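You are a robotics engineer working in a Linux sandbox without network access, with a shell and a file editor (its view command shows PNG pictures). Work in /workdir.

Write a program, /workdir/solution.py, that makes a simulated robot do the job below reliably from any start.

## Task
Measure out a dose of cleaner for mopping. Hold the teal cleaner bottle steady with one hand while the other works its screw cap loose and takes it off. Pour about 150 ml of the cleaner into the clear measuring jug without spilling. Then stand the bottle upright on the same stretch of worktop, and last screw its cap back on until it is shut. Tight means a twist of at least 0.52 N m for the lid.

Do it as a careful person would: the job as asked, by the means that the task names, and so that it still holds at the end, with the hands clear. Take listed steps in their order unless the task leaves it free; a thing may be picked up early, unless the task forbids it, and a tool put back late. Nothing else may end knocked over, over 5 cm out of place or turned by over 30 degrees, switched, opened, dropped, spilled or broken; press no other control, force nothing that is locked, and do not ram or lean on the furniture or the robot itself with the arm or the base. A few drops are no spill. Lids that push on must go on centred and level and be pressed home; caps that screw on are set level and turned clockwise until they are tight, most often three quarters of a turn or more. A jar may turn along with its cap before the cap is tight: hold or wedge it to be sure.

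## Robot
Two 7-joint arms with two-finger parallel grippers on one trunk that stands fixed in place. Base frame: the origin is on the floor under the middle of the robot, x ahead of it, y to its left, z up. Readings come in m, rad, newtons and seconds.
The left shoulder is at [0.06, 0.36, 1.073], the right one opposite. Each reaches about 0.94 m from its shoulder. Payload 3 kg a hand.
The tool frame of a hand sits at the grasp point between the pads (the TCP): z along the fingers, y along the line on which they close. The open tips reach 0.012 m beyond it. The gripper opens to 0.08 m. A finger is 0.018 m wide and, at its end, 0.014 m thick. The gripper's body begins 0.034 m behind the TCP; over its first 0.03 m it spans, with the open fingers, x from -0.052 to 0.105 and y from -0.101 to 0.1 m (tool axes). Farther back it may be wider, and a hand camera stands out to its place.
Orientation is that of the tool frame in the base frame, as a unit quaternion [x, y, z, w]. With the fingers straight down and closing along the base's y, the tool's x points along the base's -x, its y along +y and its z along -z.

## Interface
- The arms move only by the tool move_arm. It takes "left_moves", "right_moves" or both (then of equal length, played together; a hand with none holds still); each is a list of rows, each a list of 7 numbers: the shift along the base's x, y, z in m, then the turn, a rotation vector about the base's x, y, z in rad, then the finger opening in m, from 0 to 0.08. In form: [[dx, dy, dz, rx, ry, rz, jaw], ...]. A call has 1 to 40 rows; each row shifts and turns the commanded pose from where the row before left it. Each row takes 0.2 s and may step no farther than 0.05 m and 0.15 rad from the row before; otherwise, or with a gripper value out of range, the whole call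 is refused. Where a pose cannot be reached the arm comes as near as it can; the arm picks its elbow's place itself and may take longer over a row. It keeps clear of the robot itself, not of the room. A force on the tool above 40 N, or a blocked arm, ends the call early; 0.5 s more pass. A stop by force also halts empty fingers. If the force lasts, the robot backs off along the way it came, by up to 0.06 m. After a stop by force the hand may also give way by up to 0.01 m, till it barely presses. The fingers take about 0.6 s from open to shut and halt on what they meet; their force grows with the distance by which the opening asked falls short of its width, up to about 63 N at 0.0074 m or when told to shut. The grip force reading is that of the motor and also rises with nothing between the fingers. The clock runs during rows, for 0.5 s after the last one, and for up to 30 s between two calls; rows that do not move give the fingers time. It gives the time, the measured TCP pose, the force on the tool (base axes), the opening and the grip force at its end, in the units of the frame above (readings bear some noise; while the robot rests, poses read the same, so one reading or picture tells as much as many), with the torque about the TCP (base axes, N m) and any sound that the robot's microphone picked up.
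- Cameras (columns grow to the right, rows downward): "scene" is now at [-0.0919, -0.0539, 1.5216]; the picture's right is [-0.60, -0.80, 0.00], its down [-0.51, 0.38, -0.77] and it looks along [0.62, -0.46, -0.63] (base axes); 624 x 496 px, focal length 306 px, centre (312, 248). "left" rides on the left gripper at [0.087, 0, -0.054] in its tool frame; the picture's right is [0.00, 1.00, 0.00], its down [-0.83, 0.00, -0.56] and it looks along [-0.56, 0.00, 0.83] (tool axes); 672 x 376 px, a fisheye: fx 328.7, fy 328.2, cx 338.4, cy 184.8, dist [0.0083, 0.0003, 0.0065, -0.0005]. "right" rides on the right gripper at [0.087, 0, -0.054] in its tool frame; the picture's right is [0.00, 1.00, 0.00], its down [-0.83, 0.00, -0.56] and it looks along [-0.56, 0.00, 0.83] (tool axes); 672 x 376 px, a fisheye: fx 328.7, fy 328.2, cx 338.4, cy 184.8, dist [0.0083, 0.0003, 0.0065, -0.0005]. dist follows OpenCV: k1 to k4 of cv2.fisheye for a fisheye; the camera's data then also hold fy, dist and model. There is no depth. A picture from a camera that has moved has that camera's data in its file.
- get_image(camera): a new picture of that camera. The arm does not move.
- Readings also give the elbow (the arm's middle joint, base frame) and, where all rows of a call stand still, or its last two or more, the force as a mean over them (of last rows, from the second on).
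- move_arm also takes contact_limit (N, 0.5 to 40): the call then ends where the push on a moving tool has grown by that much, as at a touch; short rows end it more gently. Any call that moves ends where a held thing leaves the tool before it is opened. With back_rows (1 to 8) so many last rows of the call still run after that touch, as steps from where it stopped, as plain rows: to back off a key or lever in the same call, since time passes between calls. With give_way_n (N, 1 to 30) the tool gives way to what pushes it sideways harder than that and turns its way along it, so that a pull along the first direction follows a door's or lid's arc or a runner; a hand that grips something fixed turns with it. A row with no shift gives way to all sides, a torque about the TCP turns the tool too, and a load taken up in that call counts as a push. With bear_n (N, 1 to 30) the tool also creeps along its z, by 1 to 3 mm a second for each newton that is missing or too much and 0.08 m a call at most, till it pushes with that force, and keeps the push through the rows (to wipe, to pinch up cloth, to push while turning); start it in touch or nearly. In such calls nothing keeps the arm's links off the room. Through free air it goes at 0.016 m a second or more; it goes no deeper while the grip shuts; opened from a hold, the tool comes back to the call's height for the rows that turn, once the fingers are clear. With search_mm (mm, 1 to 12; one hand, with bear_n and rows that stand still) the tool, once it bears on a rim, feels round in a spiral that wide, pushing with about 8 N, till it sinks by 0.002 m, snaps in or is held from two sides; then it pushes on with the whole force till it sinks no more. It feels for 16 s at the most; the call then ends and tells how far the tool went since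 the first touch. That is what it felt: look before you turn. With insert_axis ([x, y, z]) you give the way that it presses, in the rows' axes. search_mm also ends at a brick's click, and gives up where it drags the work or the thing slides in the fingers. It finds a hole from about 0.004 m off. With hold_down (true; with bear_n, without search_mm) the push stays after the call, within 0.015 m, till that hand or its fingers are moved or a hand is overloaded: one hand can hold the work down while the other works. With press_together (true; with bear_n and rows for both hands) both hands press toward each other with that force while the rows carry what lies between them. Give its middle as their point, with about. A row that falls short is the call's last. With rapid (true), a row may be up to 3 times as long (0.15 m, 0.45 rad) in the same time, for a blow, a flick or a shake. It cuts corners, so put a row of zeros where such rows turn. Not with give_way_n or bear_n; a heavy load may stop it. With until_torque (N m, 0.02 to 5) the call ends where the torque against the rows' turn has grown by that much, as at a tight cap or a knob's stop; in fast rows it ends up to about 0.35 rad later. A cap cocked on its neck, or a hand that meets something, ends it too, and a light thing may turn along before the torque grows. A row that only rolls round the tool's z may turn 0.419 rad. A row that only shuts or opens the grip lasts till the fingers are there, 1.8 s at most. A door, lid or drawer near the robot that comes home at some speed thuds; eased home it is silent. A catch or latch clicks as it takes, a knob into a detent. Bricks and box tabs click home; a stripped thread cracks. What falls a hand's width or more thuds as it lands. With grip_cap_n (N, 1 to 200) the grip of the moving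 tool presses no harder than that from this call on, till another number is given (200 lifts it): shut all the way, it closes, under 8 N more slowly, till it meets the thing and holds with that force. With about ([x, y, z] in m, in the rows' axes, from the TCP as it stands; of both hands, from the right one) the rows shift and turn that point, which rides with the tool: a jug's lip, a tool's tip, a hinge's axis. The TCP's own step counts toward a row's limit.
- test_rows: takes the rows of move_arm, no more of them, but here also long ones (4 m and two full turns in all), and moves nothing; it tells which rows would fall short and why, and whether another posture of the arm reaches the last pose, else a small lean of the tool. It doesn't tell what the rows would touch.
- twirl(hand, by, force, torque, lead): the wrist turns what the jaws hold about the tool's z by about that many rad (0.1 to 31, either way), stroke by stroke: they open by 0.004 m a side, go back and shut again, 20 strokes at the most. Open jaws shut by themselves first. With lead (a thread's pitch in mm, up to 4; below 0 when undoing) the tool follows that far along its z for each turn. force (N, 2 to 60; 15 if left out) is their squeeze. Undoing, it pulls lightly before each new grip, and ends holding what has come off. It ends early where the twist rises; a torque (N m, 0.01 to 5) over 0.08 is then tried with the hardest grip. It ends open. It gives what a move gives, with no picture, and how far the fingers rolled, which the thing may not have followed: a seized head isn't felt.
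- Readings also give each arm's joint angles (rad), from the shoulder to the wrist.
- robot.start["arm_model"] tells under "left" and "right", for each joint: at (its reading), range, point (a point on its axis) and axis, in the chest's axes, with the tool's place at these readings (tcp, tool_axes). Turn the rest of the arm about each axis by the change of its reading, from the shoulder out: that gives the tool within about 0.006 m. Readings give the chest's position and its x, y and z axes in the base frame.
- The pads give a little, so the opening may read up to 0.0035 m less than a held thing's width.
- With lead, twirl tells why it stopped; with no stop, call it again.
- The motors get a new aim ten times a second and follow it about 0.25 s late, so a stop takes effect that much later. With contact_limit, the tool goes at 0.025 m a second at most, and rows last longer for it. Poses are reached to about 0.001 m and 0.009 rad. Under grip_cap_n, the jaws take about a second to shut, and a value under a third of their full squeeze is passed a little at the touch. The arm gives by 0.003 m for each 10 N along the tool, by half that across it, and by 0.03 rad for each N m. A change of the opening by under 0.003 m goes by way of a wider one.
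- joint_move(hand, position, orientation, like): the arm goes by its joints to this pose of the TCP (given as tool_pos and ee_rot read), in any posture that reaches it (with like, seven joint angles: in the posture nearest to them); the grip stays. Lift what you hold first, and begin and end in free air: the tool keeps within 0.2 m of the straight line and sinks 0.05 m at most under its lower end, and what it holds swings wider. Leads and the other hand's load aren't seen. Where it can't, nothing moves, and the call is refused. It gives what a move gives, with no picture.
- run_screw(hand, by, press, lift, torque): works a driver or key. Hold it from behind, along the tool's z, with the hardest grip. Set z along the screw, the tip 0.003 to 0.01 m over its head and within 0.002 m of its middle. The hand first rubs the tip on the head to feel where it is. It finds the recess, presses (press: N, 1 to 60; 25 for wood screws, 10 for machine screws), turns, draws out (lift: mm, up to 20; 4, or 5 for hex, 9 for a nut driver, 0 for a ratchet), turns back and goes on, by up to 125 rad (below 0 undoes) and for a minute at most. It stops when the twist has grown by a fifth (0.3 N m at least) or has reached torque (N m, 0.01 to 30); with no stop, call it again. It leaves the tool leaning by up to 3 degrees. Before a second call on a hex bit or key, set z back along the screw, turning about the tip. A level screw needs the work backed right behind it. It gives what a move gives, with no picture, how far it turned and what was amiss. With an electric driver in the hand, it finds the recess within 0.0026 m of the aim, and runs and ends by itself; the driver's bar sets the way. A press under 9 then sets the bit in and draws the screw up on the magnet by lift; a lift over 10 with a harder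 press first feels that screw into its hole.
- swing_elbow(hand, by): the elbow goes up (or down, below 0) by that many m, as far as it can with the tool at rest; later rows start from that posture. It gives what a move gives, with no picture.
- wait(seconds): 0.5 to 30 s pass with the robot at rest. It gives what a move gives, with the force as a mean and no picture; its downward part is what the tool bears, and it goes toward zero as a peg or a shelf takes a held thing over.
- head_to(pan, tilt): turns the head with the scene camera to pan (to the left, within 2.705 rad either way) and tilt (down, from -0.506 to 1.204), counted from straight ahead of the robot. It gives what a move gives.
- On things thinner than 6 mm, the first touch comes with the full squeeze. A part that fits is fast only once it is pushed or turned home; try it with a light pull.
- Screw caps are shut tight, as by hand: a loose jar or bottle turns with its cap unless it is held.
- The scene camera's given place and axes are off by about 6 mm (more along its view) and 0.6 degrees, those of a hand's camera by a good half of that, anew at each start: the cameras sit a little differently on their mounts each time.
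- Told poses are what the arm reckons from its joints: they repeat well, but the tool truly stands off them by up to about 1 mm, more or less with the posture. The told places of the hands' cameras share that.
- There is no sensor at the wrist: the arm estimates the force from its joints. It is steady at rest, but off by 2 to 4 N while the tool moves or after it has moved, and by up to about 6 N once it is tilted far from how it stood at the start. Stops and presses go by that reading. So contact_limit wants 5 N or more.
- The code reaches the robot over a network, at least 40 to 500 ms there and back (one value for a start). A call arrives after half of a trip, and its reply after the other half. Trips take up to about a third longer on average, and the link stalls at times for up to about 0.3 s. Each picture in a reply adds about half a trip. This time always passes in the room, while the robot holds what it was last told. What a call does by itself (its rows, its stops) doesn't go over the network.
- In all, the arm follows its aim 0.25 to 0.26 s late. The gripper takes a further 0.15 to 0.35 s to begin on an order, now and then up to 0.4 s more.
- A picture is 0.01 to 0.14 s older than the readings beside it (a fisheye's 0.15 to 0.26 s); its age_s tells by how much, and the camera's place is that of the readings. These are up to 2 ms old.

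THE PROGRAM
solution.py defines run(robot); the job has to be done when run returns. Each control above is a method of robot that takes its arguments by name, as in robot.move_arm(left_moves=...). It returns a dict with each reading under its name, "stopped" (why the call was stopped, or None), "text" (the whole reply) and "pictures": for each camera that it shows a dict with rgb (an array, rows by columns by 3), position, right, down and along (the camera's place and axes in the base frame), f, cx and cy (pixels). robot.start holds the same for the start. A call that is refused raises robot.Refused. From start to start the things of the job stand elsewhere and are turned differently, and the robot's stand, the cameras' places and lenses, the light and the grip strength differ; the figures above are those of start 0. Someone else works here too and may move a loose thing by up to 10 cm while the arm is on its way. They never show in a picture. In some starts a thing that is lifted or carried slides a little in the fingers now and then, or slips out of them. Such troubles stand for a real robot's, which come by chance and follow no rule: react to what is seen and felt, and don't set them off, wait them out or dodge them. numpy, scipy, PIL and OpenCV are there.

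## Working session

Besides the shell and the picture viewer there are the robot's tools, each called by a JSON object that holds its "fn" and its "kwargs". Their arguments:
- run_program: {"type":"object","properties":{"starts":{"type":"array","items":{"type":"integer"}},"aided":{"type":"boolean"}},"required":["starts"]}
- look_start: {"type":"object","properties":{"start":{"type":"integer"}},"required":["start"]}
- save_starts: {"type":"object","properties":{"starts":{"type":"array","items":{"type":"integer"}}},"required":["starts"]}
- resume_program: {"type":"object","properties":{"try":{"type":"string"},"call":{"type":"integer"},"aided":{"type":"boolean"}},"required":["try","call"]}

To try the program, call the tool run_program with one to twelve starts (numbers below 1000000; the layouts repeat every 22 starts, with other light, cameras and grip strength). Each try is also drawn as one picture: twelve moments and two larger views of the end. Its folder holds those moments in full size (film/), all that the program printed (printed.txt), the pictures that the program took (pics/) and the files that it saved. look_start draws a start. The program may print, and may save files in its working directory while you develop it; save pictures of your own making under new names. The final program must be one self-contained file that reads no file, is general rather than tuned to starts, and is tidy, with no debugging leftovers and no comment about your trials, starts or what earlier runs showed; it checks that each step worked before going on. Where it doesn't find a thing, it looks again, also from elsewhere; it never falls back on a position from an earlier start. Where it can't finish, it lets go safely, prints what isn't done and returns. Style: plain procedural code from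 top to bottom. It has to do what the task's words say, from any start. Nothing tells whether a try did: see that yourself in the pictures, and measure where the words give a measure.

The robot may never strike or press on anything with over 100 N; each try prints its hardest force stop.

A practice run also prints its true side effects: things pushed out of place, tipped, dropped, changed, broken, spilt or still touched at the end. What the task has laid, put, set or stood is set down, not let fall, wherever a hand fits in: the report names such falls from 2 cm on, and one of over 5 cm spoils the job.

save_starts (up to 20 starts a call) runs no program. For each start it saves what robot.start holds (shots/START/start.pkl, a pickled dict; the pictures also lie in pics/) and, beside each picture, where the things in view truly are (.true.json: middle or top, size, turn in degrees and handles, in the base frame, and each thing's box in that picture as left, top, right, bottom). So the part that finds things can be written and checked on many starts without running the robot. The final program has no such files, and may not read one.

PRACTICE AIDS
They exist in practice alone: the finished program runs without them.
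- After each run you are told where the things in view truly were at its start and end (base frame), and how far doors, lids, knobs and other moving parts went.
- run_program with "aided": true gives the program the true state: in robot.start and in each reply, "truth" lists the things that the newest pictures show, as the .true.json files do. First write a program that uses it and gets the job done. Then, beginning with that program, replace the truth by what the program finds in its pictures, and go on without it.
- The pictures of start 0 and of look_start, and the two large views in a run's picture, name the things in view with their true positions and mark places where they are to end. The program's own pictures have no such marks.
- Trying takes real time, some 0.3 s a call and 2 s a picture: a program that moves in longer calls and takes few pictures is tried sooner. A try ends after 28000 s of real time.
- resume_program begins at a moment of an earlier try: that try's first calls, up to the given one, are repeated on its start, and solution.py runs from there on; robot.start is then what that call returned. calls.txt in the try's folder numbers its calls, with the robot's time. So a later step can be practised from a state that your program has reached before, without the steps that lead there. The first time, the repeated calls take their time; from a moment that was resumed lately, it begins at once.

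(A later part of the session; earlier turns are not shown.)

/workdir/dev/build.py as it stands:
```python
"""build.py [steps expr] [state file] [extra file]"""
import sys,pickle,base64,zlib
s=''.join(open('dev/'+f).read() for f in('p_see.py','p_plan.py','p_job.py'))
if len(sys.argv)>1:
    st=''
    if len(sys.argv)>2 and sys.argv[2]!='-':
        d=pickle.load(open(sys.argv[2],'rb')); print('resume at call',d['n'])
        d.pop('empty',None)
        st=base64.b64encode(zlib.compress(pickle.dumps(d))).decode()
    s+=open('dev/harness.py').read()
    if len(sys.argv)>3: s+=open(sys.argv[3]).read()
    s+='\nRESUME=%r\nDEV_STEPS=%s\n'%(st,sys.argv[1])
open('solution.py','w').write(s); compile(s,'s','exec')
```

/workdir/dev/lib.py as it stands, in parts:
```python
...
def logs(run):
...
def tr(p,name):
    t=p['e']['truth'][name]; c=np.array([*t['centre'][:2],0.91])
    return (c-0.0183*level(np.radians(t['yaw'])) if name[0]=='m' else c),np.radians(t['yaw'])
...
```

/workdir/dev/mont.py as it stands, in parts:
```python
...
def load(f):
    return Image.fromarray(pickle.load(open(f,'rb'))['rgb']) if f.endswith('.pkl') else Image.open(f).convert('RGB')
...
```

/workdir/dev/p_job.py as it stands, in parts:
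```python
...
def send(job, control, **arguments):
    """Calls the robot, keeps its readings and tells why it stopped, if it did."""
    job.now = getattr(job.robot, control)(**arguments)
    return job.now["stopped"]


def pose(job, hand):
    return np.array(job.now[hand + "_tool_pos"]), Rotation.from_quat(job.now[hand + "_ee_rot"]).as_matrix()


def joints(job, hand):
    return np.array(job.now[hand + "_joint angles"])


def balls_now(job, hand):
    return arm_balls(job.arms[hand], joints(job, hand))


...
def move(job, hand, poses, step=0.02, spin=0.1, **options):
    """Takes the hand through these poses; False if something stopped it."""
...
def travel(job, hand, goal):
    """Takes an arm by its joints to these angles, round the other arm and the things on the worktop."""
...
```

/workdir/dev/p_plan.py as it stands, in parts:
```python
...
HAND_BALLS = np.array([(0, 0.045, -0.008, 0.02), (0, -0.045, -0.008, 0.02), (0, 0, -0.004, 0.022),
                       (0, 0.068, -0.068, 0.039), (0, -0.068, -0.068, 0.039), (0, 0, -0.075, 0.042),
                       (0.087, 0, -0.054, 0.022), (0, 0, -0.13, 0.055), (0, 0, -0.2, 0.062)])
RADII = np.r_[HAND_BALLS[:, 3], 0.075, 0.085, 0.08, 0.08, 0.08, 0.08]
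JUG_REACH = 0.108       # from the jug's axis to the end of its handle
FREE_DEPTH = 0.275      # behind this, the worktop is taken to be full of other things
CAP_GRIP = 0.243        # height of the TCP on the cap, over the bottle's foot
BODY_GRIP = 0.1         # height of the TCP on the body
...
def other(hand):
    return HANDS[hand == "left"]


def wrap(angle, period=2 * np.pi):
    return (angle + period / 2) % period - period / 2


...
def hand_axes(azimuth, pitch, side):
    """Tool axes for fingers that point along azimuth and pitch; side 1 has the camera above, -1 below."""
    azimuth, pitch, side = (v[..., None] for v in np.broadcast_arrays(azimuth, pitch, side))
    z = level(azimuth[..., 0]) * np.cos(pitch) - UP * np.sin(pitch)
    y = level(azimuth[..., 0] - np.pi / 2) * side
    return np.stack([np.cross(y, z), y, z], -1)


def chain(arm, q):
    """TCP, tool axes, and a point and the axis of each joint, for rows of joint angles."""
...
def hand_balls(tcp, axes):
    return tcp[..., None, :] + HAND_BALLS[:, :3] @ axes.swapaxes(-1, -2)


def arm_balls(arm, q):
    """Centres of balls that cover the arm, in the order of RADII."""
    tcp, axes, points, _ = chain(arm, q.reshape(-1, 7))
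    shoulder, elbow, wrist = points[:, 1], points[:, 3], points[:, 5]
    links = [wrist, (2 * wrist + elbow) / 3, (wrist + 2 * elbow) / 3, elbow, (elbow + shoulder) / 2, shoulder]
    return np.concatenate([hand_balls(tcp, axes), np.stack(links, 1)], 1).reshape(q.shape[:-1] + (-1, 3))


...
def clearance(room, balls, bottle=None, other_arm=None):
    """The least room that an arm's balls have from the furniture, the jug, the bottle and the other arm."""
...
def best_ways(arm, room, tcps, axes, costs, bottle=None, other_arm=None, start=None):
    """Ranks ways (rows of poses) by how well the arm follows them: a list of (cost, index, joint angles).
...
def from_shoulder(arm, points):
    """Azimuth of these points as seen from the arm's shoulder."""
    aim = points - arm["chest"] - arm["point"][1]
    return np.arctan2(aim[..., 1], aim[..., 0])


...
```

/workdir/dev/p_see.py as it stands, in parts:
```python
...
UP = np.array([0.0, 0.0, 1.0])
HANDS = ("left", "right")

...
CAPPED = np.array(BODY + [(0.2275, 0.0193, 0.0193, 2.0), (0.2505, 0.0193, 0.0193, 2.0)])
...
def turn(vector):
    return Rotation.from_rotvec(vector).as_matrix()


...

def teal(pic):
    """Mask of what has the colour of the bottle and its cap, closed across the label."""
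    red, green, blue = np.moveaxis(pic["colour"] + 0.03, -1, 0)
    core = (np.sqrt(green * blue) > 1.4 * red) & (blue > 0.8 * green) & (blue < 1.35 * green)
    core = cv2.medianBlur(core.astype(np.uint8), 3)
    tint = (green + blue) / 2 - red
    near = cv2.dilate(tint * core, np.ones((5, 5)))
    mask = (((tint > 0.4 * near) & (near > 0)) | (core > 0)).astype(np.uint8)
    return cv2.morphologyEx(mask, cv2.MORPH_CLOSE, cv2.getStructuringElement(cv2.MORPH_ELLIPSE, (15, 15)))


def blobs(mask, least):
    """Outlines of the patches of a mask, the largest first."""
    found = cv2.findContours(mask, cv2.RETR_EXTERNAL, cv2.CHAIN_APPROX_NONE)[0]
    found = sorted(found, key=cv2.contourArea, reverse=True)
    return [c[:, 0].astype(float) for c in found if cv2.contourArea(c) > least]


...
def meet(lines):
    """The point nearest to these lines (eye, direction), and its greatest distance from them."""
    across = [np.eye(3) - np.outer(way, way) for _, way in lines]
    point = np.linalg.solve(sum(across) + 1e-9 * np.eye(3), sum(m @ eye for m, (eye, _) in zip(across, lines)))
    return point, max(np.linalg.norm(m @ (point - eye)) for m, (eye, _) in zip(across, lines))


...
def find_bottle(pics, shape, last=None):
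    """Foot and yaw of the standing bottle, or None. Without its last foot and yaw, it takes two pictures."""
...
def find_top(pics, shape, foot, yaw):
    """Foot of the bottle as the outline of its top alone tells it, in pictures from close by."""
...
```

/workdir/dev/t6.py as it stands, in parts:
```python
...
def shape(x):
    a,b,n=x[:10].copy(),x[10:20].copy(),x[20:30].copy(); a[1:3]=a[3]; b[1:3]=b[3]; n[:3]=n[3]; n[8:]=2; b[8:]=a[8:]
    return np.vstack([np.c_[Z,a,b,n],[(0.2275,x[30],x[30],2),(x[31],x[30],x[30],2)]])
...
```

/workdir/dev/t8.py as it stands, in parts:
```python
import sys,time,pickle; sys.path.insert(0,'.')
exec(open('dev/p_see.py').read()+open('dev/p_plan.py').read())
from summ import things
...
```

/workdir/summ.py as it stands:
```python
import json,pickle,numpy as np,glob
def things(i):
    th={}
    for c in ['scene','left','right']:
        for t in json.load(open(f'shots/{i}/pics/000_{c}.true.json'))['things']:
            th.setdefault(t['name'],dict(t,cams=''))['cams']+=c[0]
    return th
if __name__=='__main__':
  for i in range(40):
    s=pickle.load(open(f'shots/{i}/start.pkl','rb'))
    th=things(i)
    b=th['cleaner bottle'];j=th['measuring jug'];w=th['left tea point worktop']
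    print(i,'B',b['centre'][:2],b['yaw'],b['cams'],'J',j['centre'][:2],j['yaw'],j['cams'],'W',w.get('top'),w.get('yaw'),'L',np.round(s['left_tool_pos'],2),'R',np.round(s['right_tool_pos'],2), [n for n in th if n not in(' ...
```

View /workdir/m0.png

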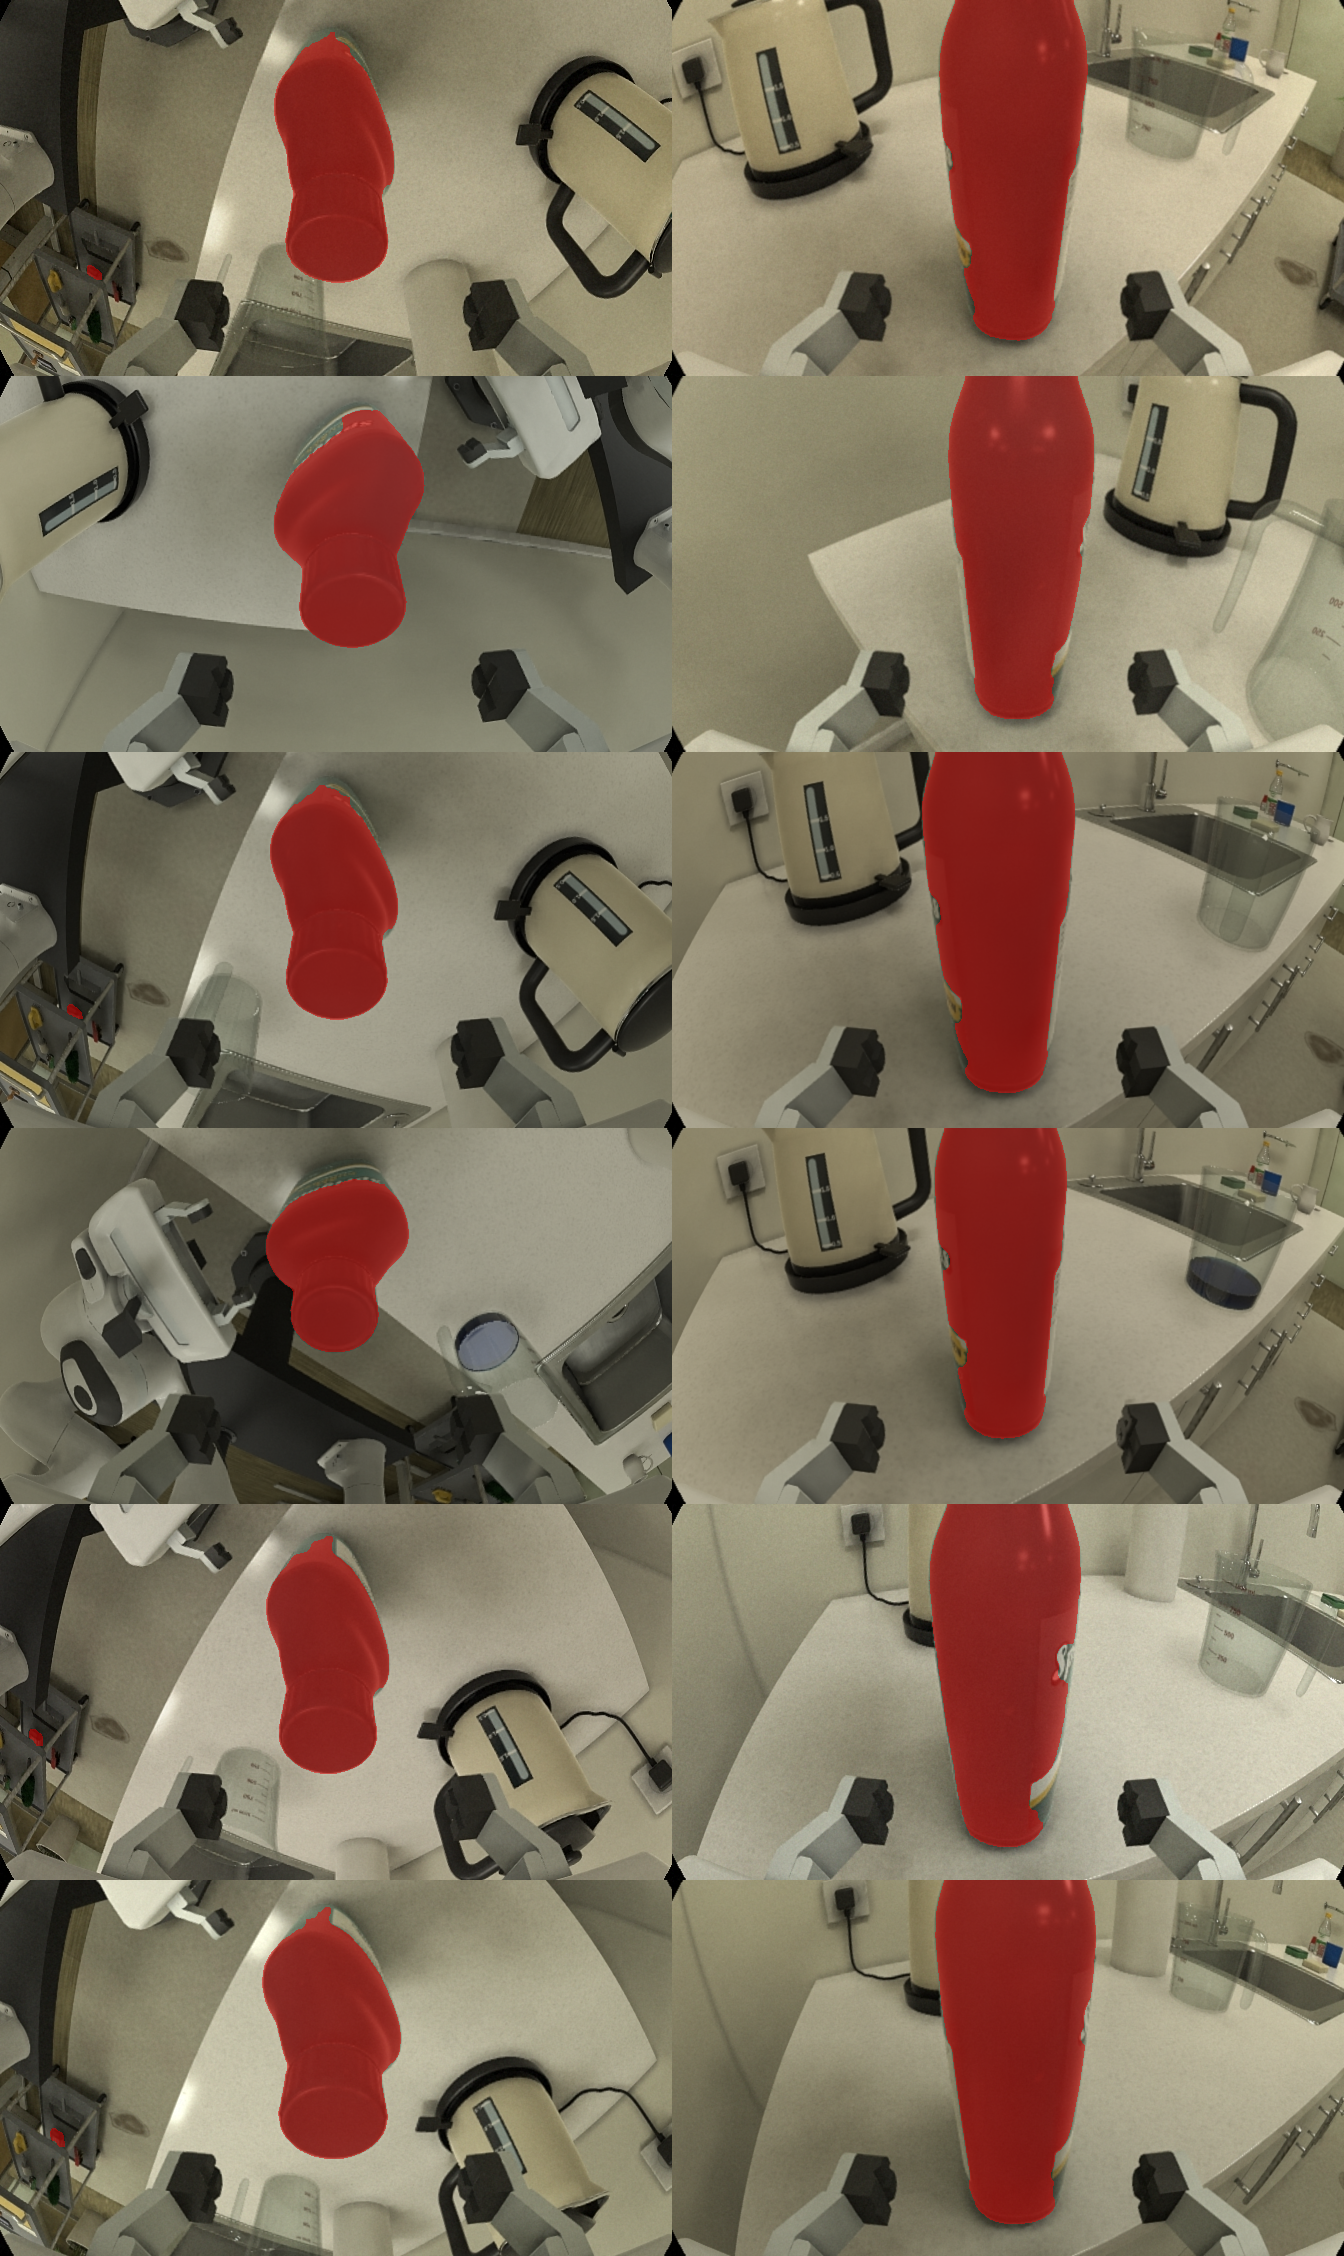

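```bash
cd /workdir && python3 - <<'EOF'
s=open('dev/p_see.py').read()
a=s.index('def teal(pic):'); b=s.index('def blobs')
s=s[:a]+'''def teal(pic):
    """Mask of what has the colour of the bottle and its cap, with their pale edges, closed across the label."""
    red, green, blue = np.moveaxis(cv2.GaussianBlur(pic["colour"], (0, 0), 0.8) + 0.03, -1, 0)
    depth = np.sqrt(green * blue) / red * (blue > 0.8 * green) * (blue < 1.35 * green)
    core, pale = (cv2.medianBlur((depth > least).astype(np.uint8), 3) for least in (1.4, PALE))
    for _ in range(GROW):
        core = cv2.dilate(core, np.ones((3, 3))) & pale
    inner = cv2.erode(core, np.ones((3, 3))) | (depth > 1.4) & core
    tint = (green + blue) / 2 - red
    near = cv2.dilate(tint * inner, np.ones((5, 5)))
    mask = ((tint > 0.4 * near) & (near > 0)).astype(np.uint8) | inner
    return cv2.morphologyEx(mask, cv2.MORPH_CLOSE, cv2.getStructuringElement(cv2.MORPH_ELLIPSE, (15, 15)))


'''+s[b:]
s=s.replace("HANDS = (","PALE, GROW = 1.1, 30\nHANDS = (")
open('dev/p_see.py','w').write(s)
EOF
cat > dev/t11.py <<'EOF'
exec(open('/workdir/dev/lib.py').read())
cases=[];tops=[]
for run in sys.argv[1:]:
    L=logs(run)
    ns=[n for n,p in L.items() if p['e']['who'].startswith('check_bottle') and n+1 in L and L[n+1]['e']['who']==p['e']['who']]
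    for n in ns[:9]:
        if 'cleaner bottle' in L[n]['e']['truth']: cases.append((run,n,L[n],L[n+1]))
    t=[p for p in L.values() if p['e']['who']=='take_cap_off'][:2]
    if len(t)==2: tops.append(t)
for PALE,GROW in [(1.1,30),(1.07,30),(1.07,15),(1.1,12),(1.05,12)]:
    E=[]
    for run,n,a,b in cases:
        ft,yw=tr(a,'cleaner bottle'); e=a['e']
        r=find_bottle([a,b],CAPPED,(e['room']['bottle'],e['yaw']))
        E.append([*(1000*(r[0]-ft)[:2]),np.degrees(wrap(r[1]-yw,np.pi)),b['e']['cam']=='scene'] if r else [99,99,99,0])
    E=np.array(E); s=E[:,3]>0
    np.set_printoptions(precision=1)
    print(PALE,GROW,'scene rms',np.sqrt((E[s,:3]**2).mean(0)),np.abs(E[s,:3]).max(0),'hands rms',np.sqrt((E[~s,:3]**2).mean(0)),np.abs(E[~s,:3]).max(0),s.sum(),(~s).sum())
    print('  top',*[1000*(find_top(t,CAPPED,t[0]['e']['room']['bottle'],t[0]['e']['yaw'])-tr(t[1],'lid')[0]) for t in tops])
EOF
python3 dev/t11.py 013_start4 016_start0 016_start1 016_start2 016_start3 & python3 dev/t5.py 0 40 2>&1 | tail -4; wait
```

```text
1.1 30 scene rms [2.2 2.1 3.3] [4.1 7.4 7.7] hands rms [0.7 1.3 1.2] [1.5 1.8 2.2] 23 7
  top [-0.4 -0.5 -0.1] [-0.8  0.4  0.5] [ 0.6 -0.  -1.5] [ 0.8 -0.7 -1. ]
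1.07 30 scene rms [1.6 3.  2.8] [ 3.7 12.7  5.7] hands rms [0.7 1.1 1.6] [1.4 2.2 3.4] 23 7
  top [-0.5 -0.4  0. ] [-0.8  0.3  0.6] [ 0.6 -0.1 -1.5] [ 0.8 -0.8 -0.9]
1.07 15 scene rms [2.3 2.9 3.5] [ 5.8 11.1  7.3] hands rms [0.7 1.1 1.6] [1.5 1.9 3.2] 23 7
  top [-0.5 -0.4  0. ] [-0.8  0.3  0.6] [ 0.6 -0.1 -1.5] [ 0.8 -0.8 -0.9]
1.1 12 scene rms [2.5 2.5 3.7] [ 6.8  8.1 10.5] hands rms [0.7 1.2 1.3] [1.7 1.8 2.3] 23 7
  top [-0.4 -0.5 -0.1] [-0.8  0.4  0.5] [ 0.6 -0.  -1.5] [ 0.8 -0.7 -1. ]
1.05 12 scene rms [2.4 3.4 3.7] [ 7.9 12.4 11. ] hands rms [0.7 1.1 1.8] [1.4 1.9 4.1] 23 7
  top [-0.6 -0.4  0. ] [-0.7  0.3  0.7] [ 0.5 -0.1 -1.4] [ 0.7 -0.9 -0.9]
[-0.1 -1.2 -0.2  0.2 -0.5  0.9] [2.1 1.5 1.9 2.2 4.2 3.5] [-1.3  0.   1.9] [2.7 2.2 3.3]
[ 4.63  4.94  5.76  6.07 11.75  8.66]
[-22.18  -6.69  -0.63   0.32   0.26   0.46   0.08   0.  ] [-6.23 14.33  1.11  0.93  0.6   0.99  0.59  0.  ] [-11.48   2.72   0.07   0.7    0.46   0.8    0.4    0.  ]
```

```bash
cd /workdir && python3 - <<'EOF'
s=open('dev/p_see.py').read()
s=s.replace("PALE, GROW = 1.1, 30\n","").replace("(1.4, PALE)","(1.4, 1.1)").replace("range(GROW)","range(30)")
open('dev/p_see.py','w').write(s)
EOF
cat > dev/x5.py <<'EOF'
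def exp(job):
    import io, contextlib
    rng=np.random.default_rng(1); out=[]
    def rand(h, other_balls):
        arm=job.arms[h]; n=60
        tcp=np.c_[rng.uniform(0.35,0.62,n),rng.uniform(-0.35,0.35,n),rng.uniform(1.05,1.35,n)]
        axes=hand_axes(from_shoulder(arm,tcp)+rng.uniform(-1.4,1.4,n),rng.uniform(0,1.57,n),rng.choice([-1,1],n))@turn(np.c_[np.zeros((n,2)),rng.uniform(-1,1,n)])
        ways=best_ways(arm,job.room,tcp[:,None],axes[:,None],rng.uniform(0,3,n),job.room['bottle'],other_balls)
        for w in ways:
            B=arm_balls(arm,w[2][0])
            if (np.linalg.norm(B[:,None]-other_balls,axis=-1)-RADII[:,None]-RADII).min()>0.1: return w[2][0]
    for k in range(70):
        h=HANDS[k%2]
        try:
            with contextlib.redirect_stdout(io.StringIO()):
                q=rand(h,balls_now(job,other(h)))
                if q is None: continue
                travel(job,h,q)
                A,B=balls_now(job,h),balls_now(job,other(h))
                d=np.linalg.norm(A[:10,None]-B,axis=-1)-RADII[:10,None]-RADII+rng.uniform(0,0.15,len(B))
                i,j=np.unravel_index(d.argmin(),d.shape); way=(B[j]-A[i]); way/=np.linalg.norm(way)
                p0=pose(job,h)
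                n=40
                while n and clearance(job.room,A[:10]+n*0.008*way,job.room['bottle'])<0.01: n-=1
                if n<3: continue
                send(job,'move_arm',**{h+'_moves':[[*(0.008*way).tolist(),0,0,0,0.08]]*n})
                txt=[l for l in job.now['text'].split('\n') if 'reach' in l or 'stopped' in l]
                out.append((h,joints(job,'left'),joints(job,'right'),txt))
                move(job,h,[p0])
            print(k,h,i,j,txt)
        except Trouble as e: print(k,e)
    pickle.dump((job.arms,out),open('meet.pkl','wb'))
EOF
python3 dev/build.py '[survey,exp]' - dev/x5.py
```

```text
(no output)
```

{"fn": "run_program", "kwargs": {"starts": [4], "aided": true}}

```text
start 4: the program ran to its end; ended at 1122 s after 347 calls; force stops 18, the hardest at 50 N; side effects: none; picture: runs/018_start4/film.png
truly, at the start (base frame, m): cleaner bottle middle [0.698, 0.168, 1.034], turned 95.0 degrees; measuring jug middle [0.701, -0.156, 0.982], turned 175.0 degrees; left tea point worktop top [0.888, 0.122, 0.91], turned -90.0 degrees; lid middle [0.698, 0.168, 1.149], turned 95.0 degrees
truly, at the end (base frame, m): cleaner bottle middle [0.698, 0.168, 1.034], turned 95.0 degrees; measuring jug middle [0.701, -0.156, 0.982], turned 175.0 degrees; left tea point worktop top [0.888, 0.122, 0.91], turned -90.0 degrees; lid middle [0.698, 0.168, 1.149], turned 95.0 degrees
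truly, parts that move: kettle lid turns from 0 (shut) to 82 (open) degrees: -0 at the start, -0 to -0 on the way, -0 at the end; kettle switch turns from 0 (shut) to 14 (open) degrees: 0 at the start, 0 to 0 on the way, 0 at the end
3 N (the readings are from after the stop) (hand on the other arm); the commanded pose is now the measured one']
47 right 0 1 []
48 left 0 5 []
49 right 2 0 []
50 left 9 3 []
51 right 8 4 ['right hand out of reach, approached as far as the arm can: row 34 (row 34: the arm would meet the other arm; short by 0.006 m and 0.0 rad)']
52 left 3 8 ['left hand out of reach, approached as far as the arm can: row 21 (row 21: the arm would meet the other arm; short by 0.004 m and 0.0 rad)']
53 right 3 0 ['right hand out of reach, approached as far as the arm can: row 22 (row 22: the arm would meet the other arm; short by 0.006 m and 0.0 rad)']
54 left 0 3 []
55 right 9 3 []
56 left 1 3 []
57 right 0 5 ['stopped in row 32 (right hand): the force on the tool passed its limit at 44 N (the readings are from after the stop) (hand on the other arm); the commanded pose is now the measured one']
58 left 9 3 ['left hand out of reach, approached as far as the arm can: row 39 (row 39: the arm would meet the other arm; short by 0.008 m and 0.0 rad)']
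59 right 0 5 []
60 left 1 9 ['left hand out of reach, approached as far as the arm can: row 27 (row 27: the arm would meet the other arm; short by 0.008 m and 0.0 rad)']
61 right 4 5 ['stopped in row 37 (right hand): the force on the tool passed its limit at 46 N (the readings are from after the stop) (hand on the other arm); the commanded pose is now the measured one']
62 left 8 1 ['left hand out of reach, approached as far as the arm can: row 17 (row 17: the arm would meet the other arm; short by 0.007 m and 0.0 rad)']
63 right 6 3 ['right hand out of reach, approached as far as the arm can: row 29 (row 29: the arm would meet the other arm; short by 0.008 m and 0.0 rad)', 'stopped in row 29 (right hand): the force on the tool passed its limit at 44 N (the readings are from after the stop) (hand on the other arm); the commanded pose is now the measured one']
64 left 4 1 []
65 right 8 1 ['right hand out of reach, approached as far as the arm can: row 38 (row 38: the arm would meet the other arm; short by 0.004 m and 0.0 rad)']
66 left 6 3 []
67 right 4 1 []
68 left 2 9 ['left hand out of reach, approached as far as the arm can: row 40 (row 40: the arm would meet the other arm; short by 0.008 m and 0.0 rad)']
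69 right 4 1 ['stopped in row 34 (right hand): the force on the tool passed its limit at 43 N (the readings are from after the stop) (hand on the other arm); the commanded pose is now the measured one']
=== done exp at call 347
```

```bash
cd /workdir && cat > /tmp/v.py <<'EOF'
exec(open('/workdir/dev/lib.py').read())
arms,out=pickle.load(open('runs/018_start4/meet.pkl','rb'))
out.append(('left',np.array([1.311, 0.831, -0.094, 1.333, -1.684, 1.285, -0.955]),np.array([-1.002, -0.539, 0.058, 2.435, 0.471, 1.644, -1.857]),['would meet the other arm']))
def balls2(arm,q):
    tcp, axes, P, S = chain(arm, q[None]); P,S=P[0],S[0]; side=arm['axis'][0,2]
    sh,el,wr=P[1],P[3],P[5]
    fore=-S[4]*np.sign(S[4]@(wr-el))
    ex=[sh+.07*S[1],sh-.07*S[1],el+.06*S[3],el-.06*S[3],wr+.075*side*S[5],wr+.075*side*S[5]+0.12*fore]
    return np.vstack([arm_balls(arm,q),ex])
R2=np.r_[RADII,.06,.06,.06,.06,.06,.05]
for h,ql,qr,txt in out:
    t=' '.join(txt); kind=('M' if 'meet the other' in t else '')+('F' if 'force on' in t else '')+('o' if 'reach' in t and 'meet the other' not in t else '') or '-'
    A,B=balls2(arms['left'],ql),balls2(arms['right'],qr)
    d=np.linalg.norm(A[:,None]-B,axis=-1)-R2[:,None]-R2
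    hh=d[:8,:8].min(); d[:8,:8]=1
    i,j=np.unravel_index(d.argmin(),d.shape); i0,j0=np.unravel_index(d[:15,:15].argmin(),(15,15))
    print(kind.ljust(2),h[0],'hand-hand %.3f'%hh,'old %.3f'%d[:15,:15].min(),(int(i0),int(j0)),'new %.3f'%d.min(),(int(i),int(j)))
EOF
python3 /tmp/v.py | sort
```

```text
-  l hand-hand -0.003 old 0.038 (8, 8) new 0.018 (19, 19)
-  l hand-hand -0.008 old 0.048 (3, 8) new 0.048 (3, 8)
-  l hand-hand 0.009 old 0.072 (8, 0) new 0.072 (8, 0)
-  l hand-hand 0.013 old 0.037 (4, 8) new 0.037 (4, 8)
-  l hand-hand 0.020 old 0.043 (4, 8) new 0.043 (4, 8)
-  l hand-hand 0.050 old 0.046 (8, 5) new 0.036 (19, 3)
-  l hand-hand 0.050 old 0.060 (8, 8) new 0.055 (19, 8)
-  l hand-hand 0.055 old 0.042 (8, 10) new 0.001 (8, 19)
-  l hand-hand 0.062 old 0.182 (8, 3) new 0.180 (3, 19)
-  l hand-hand 0.107 old 0.074 (4, 10) new 0.038 (7, 19)
-  l hand-hand 0.203 old 0.294 (6, 9) new 0.294 (6, 9)
-  l hand-hand 0.218 old 0.276 (4, 9) new 0.264 (4, 19)
-  r hand-hand -0.001 old 0.121 (0, 8) new 0.121 (0, 8)
-  r hand-hand -0.002 old 0.121 (9, 0) new 0.121 (9, 0)
-  r hand-hand 0.003 old 0.079 (3, 8) new 0.079 (3, 8)
-  r hand-hand 0.007 old 0.039 (9, 8) new -0.016 (19, 8)
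-  r hand-hand 0.012 old -0.022 (8, 8) new -0.022 (8, 8)
-  r hand-hand 0.042 old 0.107 (8, 3) new 0.083 (19, 19)
-  r hand-hand 0.091 old 0.129 (9, 3) new 0.076 (19, 3)
-  r hand-hand 0.093 old 0.121 (4, 8) new 0.072 (19, 19)
-  r hand-hand 0.095 old 0.198 (8, 0) new 0.164 (19, 3)
-  r hand-hand 0.099 old 0.165 (8, 6) new 0.120 (8, 19)
-  r hand-hand 0.168 old 0.174 (0, 8) new 0.159 (3, 19)
F  l hand-hand -0.008 old 0.040 (4, 8) new 0.040 (4, 8)
F  l hand-hand -0.009 old 0.105 (4, 8) new 0.105 (4, 8)
F  l hand-hand -0.011 old 0.089 (3, 8) new 0.089 (3, 8)
F  l hand-hand -0.012 old 0.020 (3, 9) new 0.020 (3, 9)
F  l hand-hand -0.012 old 0.086 (8, 4) new 0.075 (19, 8)
F  l hand-hand -0.017 old 0.107 (0, 8) new 0.107 (0, 8)
F  l hand-hand -0.024 old 0.052 (8, 6) new 0.041 (19, 19)
F  r hand-hand -0.001 old 0.090 (4, 8) new 0.090 (4, 8)
F  r hand-hand -0.002 old 0.100 (4, 8) new 0.100 (4, 8)
F  r hand-hand -0.003 old 0.053 (9, 3) new 0.041 (19, 3)
F  r hand-hand -0.003 old 0.105 (4, 8) new 0.105 (4, 8)
F  r hand-hand -0.005 old 0.075 (4, 9) new 0.031 (19, 19)
F  r hand-hand -0.009 old 0.080 (0, 9) new 0.080 (0, 9)
F  r hand-hand -0.028 old 0.055 (1, 9) new 0.055 (1, 9)
F  r hand-hand 0.000 old 0.074 (4, 8) new 0.048 (19, 8)
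F  r hand-hand 0.000 old 0.093 (8, 3) new 0.068 (19, 3)
M  l hand-hand -0.004 old 0.026 (3, 8) new -0.002 (8, 19)
M  l hand-hand 0.005 old -0.015 (6, 8) new -0.015 (6, 8)
M  l hand-hand 0.009 old -0.001 (8, 4) new -0.007 (19, 2)
M  l hand-hand 0.012 old -0.009 (8, 4) new -0.009 (8, 4)
M  l hand-hand 0.013 old -0.012 (8, 7) new -0.012 (8, 7)
M  l hand-hand 0.021 old -0.007 (8, 8) new -0.007 (8, 8)
M  l hand-hand 0.034 old -0.003 (3, 8) new -0.003 (3, 8)
M  l hand-hand 0.034 old 0.048 (4, 8) new 0.018 (4, 19)
M  l hand-hand 0.039 old 0.001 (8, 8) new 0.001 (8, 8)
M  l hand-hand 0.048 old 0.019 (7, 8) new 0.009 (4, 19)
M  l hand-hand 0.048 old 0.036 (1, 9) new 0.007 (4, 19)
M  l hand-hand 0.052 old 0.035 (8, 3) new 0.003 (19, 3)
M  l hand-hand 0.065 old 0.044 (2, 9) new -0.010 (2, 19)
M  l hand-hand 0.071 old 0.008 (8, 3) new 0.008 (8, 3)
M  l hand-hand 0.113 old 0.002 (3, 10) new -0.006 (3, 20)
M  l hand-hand 0.153 old 0.075 (9, 14) new 0.026 (9, 15)
M  r hand-hand 0.003 old -0.001 (8, 8) new -0.001 (8, 8)
M  r hand-hand 0.019 old 0.043 (6, 9) new -0.009 (6, 19)
M  r hand-hand 0.023 old -0.015 (4, 8) new -0.015 (4, 8)
M  r hand-hand 0.024 old 0.035 (9, 8) new -0.021 (19, 8)
M  r hand-hand 0.028 old -0.018 (8, 3) new -0.018 (8, 3)
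M  r hand-hand 0.042 old 0.002 (4, 8) new 0.002 (4, 8)
M  r hand-hand 0.045 old 0.007 (8, 4) new -0.003 (19, 4)
M  r hand-hand 0.047 old -0.007 (6, 8) new -0.007 (6, 8)
M  r hand-hand 0.050 old -0.005 (8, 8) new -0.005 (8, 8)
M  r hand-hand 0.085 old 0.050 (9, 4) new -0.001 (19, 4)
M  r hand-hand 0.093 old 0.043 (9, 6) new -0.009 (19, 6)
M  r hand-hand 0.122 old 0.023 (10, 8) new -0.008 (20, 8)
M  r hand-hand 0.138 old 0.039 (8, 8) new 0.024 (19, 8)
MF r hand-hand -0.002 old 0.034 (3, 8) new 0.034 (3, 8)
MF r hand-hand -0.020 old 0.058 (8, 4) new 0.058 (8, 4)
o  l hand-hand 0.008 old 0.001 (8, 3) new 0.001 (8, 3)
```

```bash
cd /workdir && python3 - <<'EOF'
s=open('dev/p_plan.py').read()
s=s.replace('''RADII = np.r_[HAND_BALLS[:, 3], 0.075, 0.085, 0.08, 0.08, 0.08, 0.08]''',
'''RADII = np.r_[HAND_BALLS[:, 3], 0.07, 0.055, 0.07, 0.07, 0.075, 0.075, 0.075, 0.085, 0.08, 0.08, 0.08, 0.08]''')
s=s.replace('''    tcp, axes, points, _ = chain(arm, q.reshape(-1, 7))
    shoulder, elbow, wrist = points[:, 1], points[:, 3], points[:, 5]
    links = [wrist, (2 * wrist + elbow) / 3, (wrist + 2 * elbow) / 3, elbow, (elbow + shoulder) / 2, shoulder]
    return np.concatenate([hand_balls(tcp, axes), np.stack(links, 1)], 1).reshape(q.shape[:-1] + (-1, 3))
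''','''    tcp, axes, points, spins = chain(arm, q.reshape(-1, 7))
    shoulder, elbow, wrist = points[:, 1], points[:, 3], points[:, 5]
    flank = wrist + 0.075 * arm["axis"][0, 2] * spins[:, 5]
    bulges = [flank, flank - 0.12 * arm["axis"][0, 2] * spins[:, 4], elbow + 0.06 * spins[:, 3],
              elbow - 0.06 * spins[:, 3], shoulder + 0.07 * spins[:, 1], shoulder - 0.07 * spins[:, 1]]
    links = [wrist, (2 * wrist + elbow) / 3, (wrist + 2 * elbow) / 3, elbow, (elbow + shoulder) / 2, shoulder]
    return np.concatenate([hand_balls(tcp, axes), np.stack(bulges + links, 1)], 1).reshape(q.shape[:-1] + (-1, 3))
''')
s=s.replace("CAP_GRIP = 0.243 ","CAP_GRIP = 0.241 ")
open('dev/p_plan.py','w').write(s)
EOF
cat > /tmp/v.py <<'EOF'
exec(open('/workdir/dev/lib.py').read())
arms,out=pickle.load(open('runs/018_start4/meet.pkl','rb'))
for h,q in (('left',out[3][1]),('right',out[3][2])):
    _,_,P,S=chain(arms[h],q[None]); print(h,arms[h]['axis'][0,2],S[0,4]@(P[0,5]-P[0,3]))
EOF
python3 /tmp/v.py; cat dev/t8.py dev/t9.py
```

```text
left -1.0 -0.3840031400000001
right 1.0 0.38395044
import sys,time,pickle; sys.path.insert(0,'.')
exec(open('dev/p_see.py').read()+open('dev/p_plan.py').read())
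from summ import things
np.set_printoptions(precision=2,suppress=True,linewidth=200)
def setup(i):
    s=pickle.load(open(f'shots/{i}/start.pkl','rb')); th=things(i); w=th['left tea point worktop']
    arms={h:dict({k:np.array(v,float) for k,v in s['arm_model'][h].items()},chest=np.array(s['chest position'])) for h in HANDS}
    a=np.radians(w['yaw']+90); tc=np.array(w['top'])-0.309*level(a)+0.3735*level(a+np.pi/2)
    j=th['measuring jug']; jug=np.array([*j['centre'][:2],0.91])-0.0183*level(np.radians(j['yaw']))
    return s,arms,dict(corner=tc,inward=a,jug=jug,bottle=np.array([*th['cleaner bottle']['centre'][:2],0.91])),np.array([*th['cleaner bottle']['centre'][:2],0.91]),np.radians(th['cleaner bottle']['yaw'])
if __name__=='__main__':
  for i in range(22):
    s,arms,room,b,yaw=setup(i); t=time.time()
    P=plan_job(arms,room,b); out=[]
    for h in HANDS:
        for sd in SIDES:
            q=[p for p in P if p['holder']==h and p['side']==sd]
            out.append('%s%+d %.2f (%.2f,%.2f) a%4d h%3d'%(h[0],sd,q[0]['cost'],*q[0]['spot'][:2],np.degrees(q[0]['azimuth']),np.degrees(q[0]['heading'])) if q else '%s%+d -'%(h[0],sd))
    print(i,' | '.join(out),'%.1fs'%(time.time()-t),flush=True)
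exec(open('dev/t8.py').read().split("if __name__")[0])
for i in range(22):
    s,arms,room,b,yaw=setup(i); t=time.time()
    P=plan_job(arms,room,b)
    if not P: print(i,'none'); continue
    p=P[0]; t1=time.time()-t; f=plan_fetch(arms,room,b,yaw,p)
    w=chain(arms[p['capper']],p['watch'][None])
    o='%d %s %.2f (%.2f,%.2f) a%d h%d watch %s'%(i,p['holder'],p['cost'],*p['spot'][:2],np.degrees(p['azimuth']),np.degrees(p['heading']),w[0][0]-room['jug'])
    if f:
        h=f['hand']; q={k:np.array(s[k+'_joint angles']) for k in HANDS}; fb=arm_balls(arms[h],f['joints'])
        g=clearance(room,arm_balls(arms[other(h)],q[other(h)]),None,fb); pk=parking(arms[other(h)],room,q[other(h)],b,fb)
        r=route(arms[h],room,q[h],f['joints'][0],b,arm_balls(arms[other(h)],pk))
        o+=' fetch %s %.2f pitch %d g %.2f route %s'%(h,f['cost'],np.degrees(np.arcsin(-f['axes'][0][2,2].clip(-1,1))),g,None if r is None else '%.1f'%np.linalg.norm(np.diff(r,axis=0),axis=1).sum())
    print(o,'%.1fs %.1fs'%(t1,time.time()-t),flush=True)
```

```bash
cd /workdir && time python3 dev/t9.py
```

```text
0 left 1.14 (0.56,-0.31) a0 h-90 watch [-0.17 -0.02  0.23] fetch right 0.10 pitch 90 g -0.04 route 1.0 2.7s 3.2s
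1 right 1.18 (0.61,0.19) a-29 h14 watch [0.11 0.17 0.25] fetch left 0.16 pitch 90 g 0.03 route 0.4 2.1s 3.9s
2 right 1.08 (0.61,0.31) a-14 h29 watch [-0.09  0.12  0.25] fetch left 0.14 pitch 90 g 0.09 route 0.7 1.3s 1.6s
3 right 0.97 (0.66,0.21) a-30 h59 watch [-0.15  0.09  0.23] fetch left 0.06 pitch 90 g 0.10 route 0.4 1.4s 1.8s
4 right 1.09 (0.66,0.14) a-37 h29 watch [-0.09  0.12  0.25] fetch left 0.08 pitch 90 g 0.09 route 1.1 1.1s 1.5s
5 right 1.06 (0.61,0.08) a-52 h14 watch [-0.07  0.19  0.25] fetch left 0.03 pitch 90 g 0.04 route 0.5 1.3s 3.1s
6 right 1.10 (0.66,0.21) a-30 h59 watch [-0.11  0.1   0.25] fetch left 0.07 pitch 90 g 0.05 route 0.7 1.0s 1.5s
7 right 1.16 (0.61,0.20) a-29 h14 watch [0.09 0.12 0.25] fetch left 0.05 pitch 90 g 0.11 route 0.5 2.3s 2.6s
8 right 1.07 (0.66,0.21) a-29 h14 watch [-0.07  0.16  0.23] fetch left 0.10 pitch 90 g 0.08 route 0.5 1.4s 1.8s
9 right 1.16 (0.61,0.23) a-22 h45 watch [-0.06  0.14  0.25] fetch left 0.03 pitch 90 g 0.06 route 0.5 2.7s 3.2s
10 right 1.15 (0.66,0.21) a-30 h59 watch [-0.09  0.12  0.25] fetch left 0.34 pitch 70 g 0.14 route 1.2 1.2s 1.4s
11 right 1.03 (0.66,0.21) a-29 h14 watch [-0.07  0.19  0.25] fetch left 0.06 pitch 90 g 0.03 route 1.0 1.5s 1.8s
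12 left 0.96 (0.61,0.03) a45 h-45 watch [-0.12 -0.12  0.23] fetch right 0.22 pitch 70 g -0.01 route 1.1 1.9s 2.3s
13 right 1.10 (0.61,0.20) a-29 h14 watch [-0.06  0.14  0.25] fetch left 0.06 pitch 90 g 0.06 route 0.6 2.8s 3.2s
14 right 1.08 (0.61,0.21) a-29 h14 watch [0.07 0.19 0.25] fetch left 0.07 pitch 90 g 0.07 route 0.7 1.5s 2.0s
15 right 1.08 (0.61,-0.04) a-75 h14 watch [0.03 0.18 0.27] fetch right 0.06 pitch 90 g 0.07 route 1.0 1.6s 2.2s
16 left 1.10 (0.61,-0.01) a30 h-59 watch [-0.17 -0.06  0.27] fetch right 0.03 pitch 90 g 0.07 route 0.9 2.6s 3.0s
17 right 1.06 (0.66,0.12) a-45 h45 watch [-0.1   0.18  0.25] fetch left 0.01 pitch 90 g 0.07 route 0.9 2.2s 2.6s
18 right 1.03 (0.61,0.23) a-30 h59 watch [-0.15  0.09  0.23] fetch left 0.06 pitch 90 g 0.04 route 0.7 1.5s 2.0s
19 right 1.08 (0.61,0.23) a-29 h14 watch [0.03 0.18 0.27] fetch left 0.09 pitch 90 g 0.09 route 0.6 1.3s 1.7s
20 right 1.09 (0.61,0.18) a-37 h29 watch [-0.13  0.13  0.27] fetch left 0.14 pitch 90 g 0.02 route 0.6 1.6s 2.0s
21 right 1.12 (0.61,0.23) a-29 h14 watch [0.07 0.19 0.25] fetch left 0.07 pitch 90 g 0.08 route 1.0 1.2s 1.6s
real	0m50.618s
user	0m49.678s
sys	0m1.084s
```

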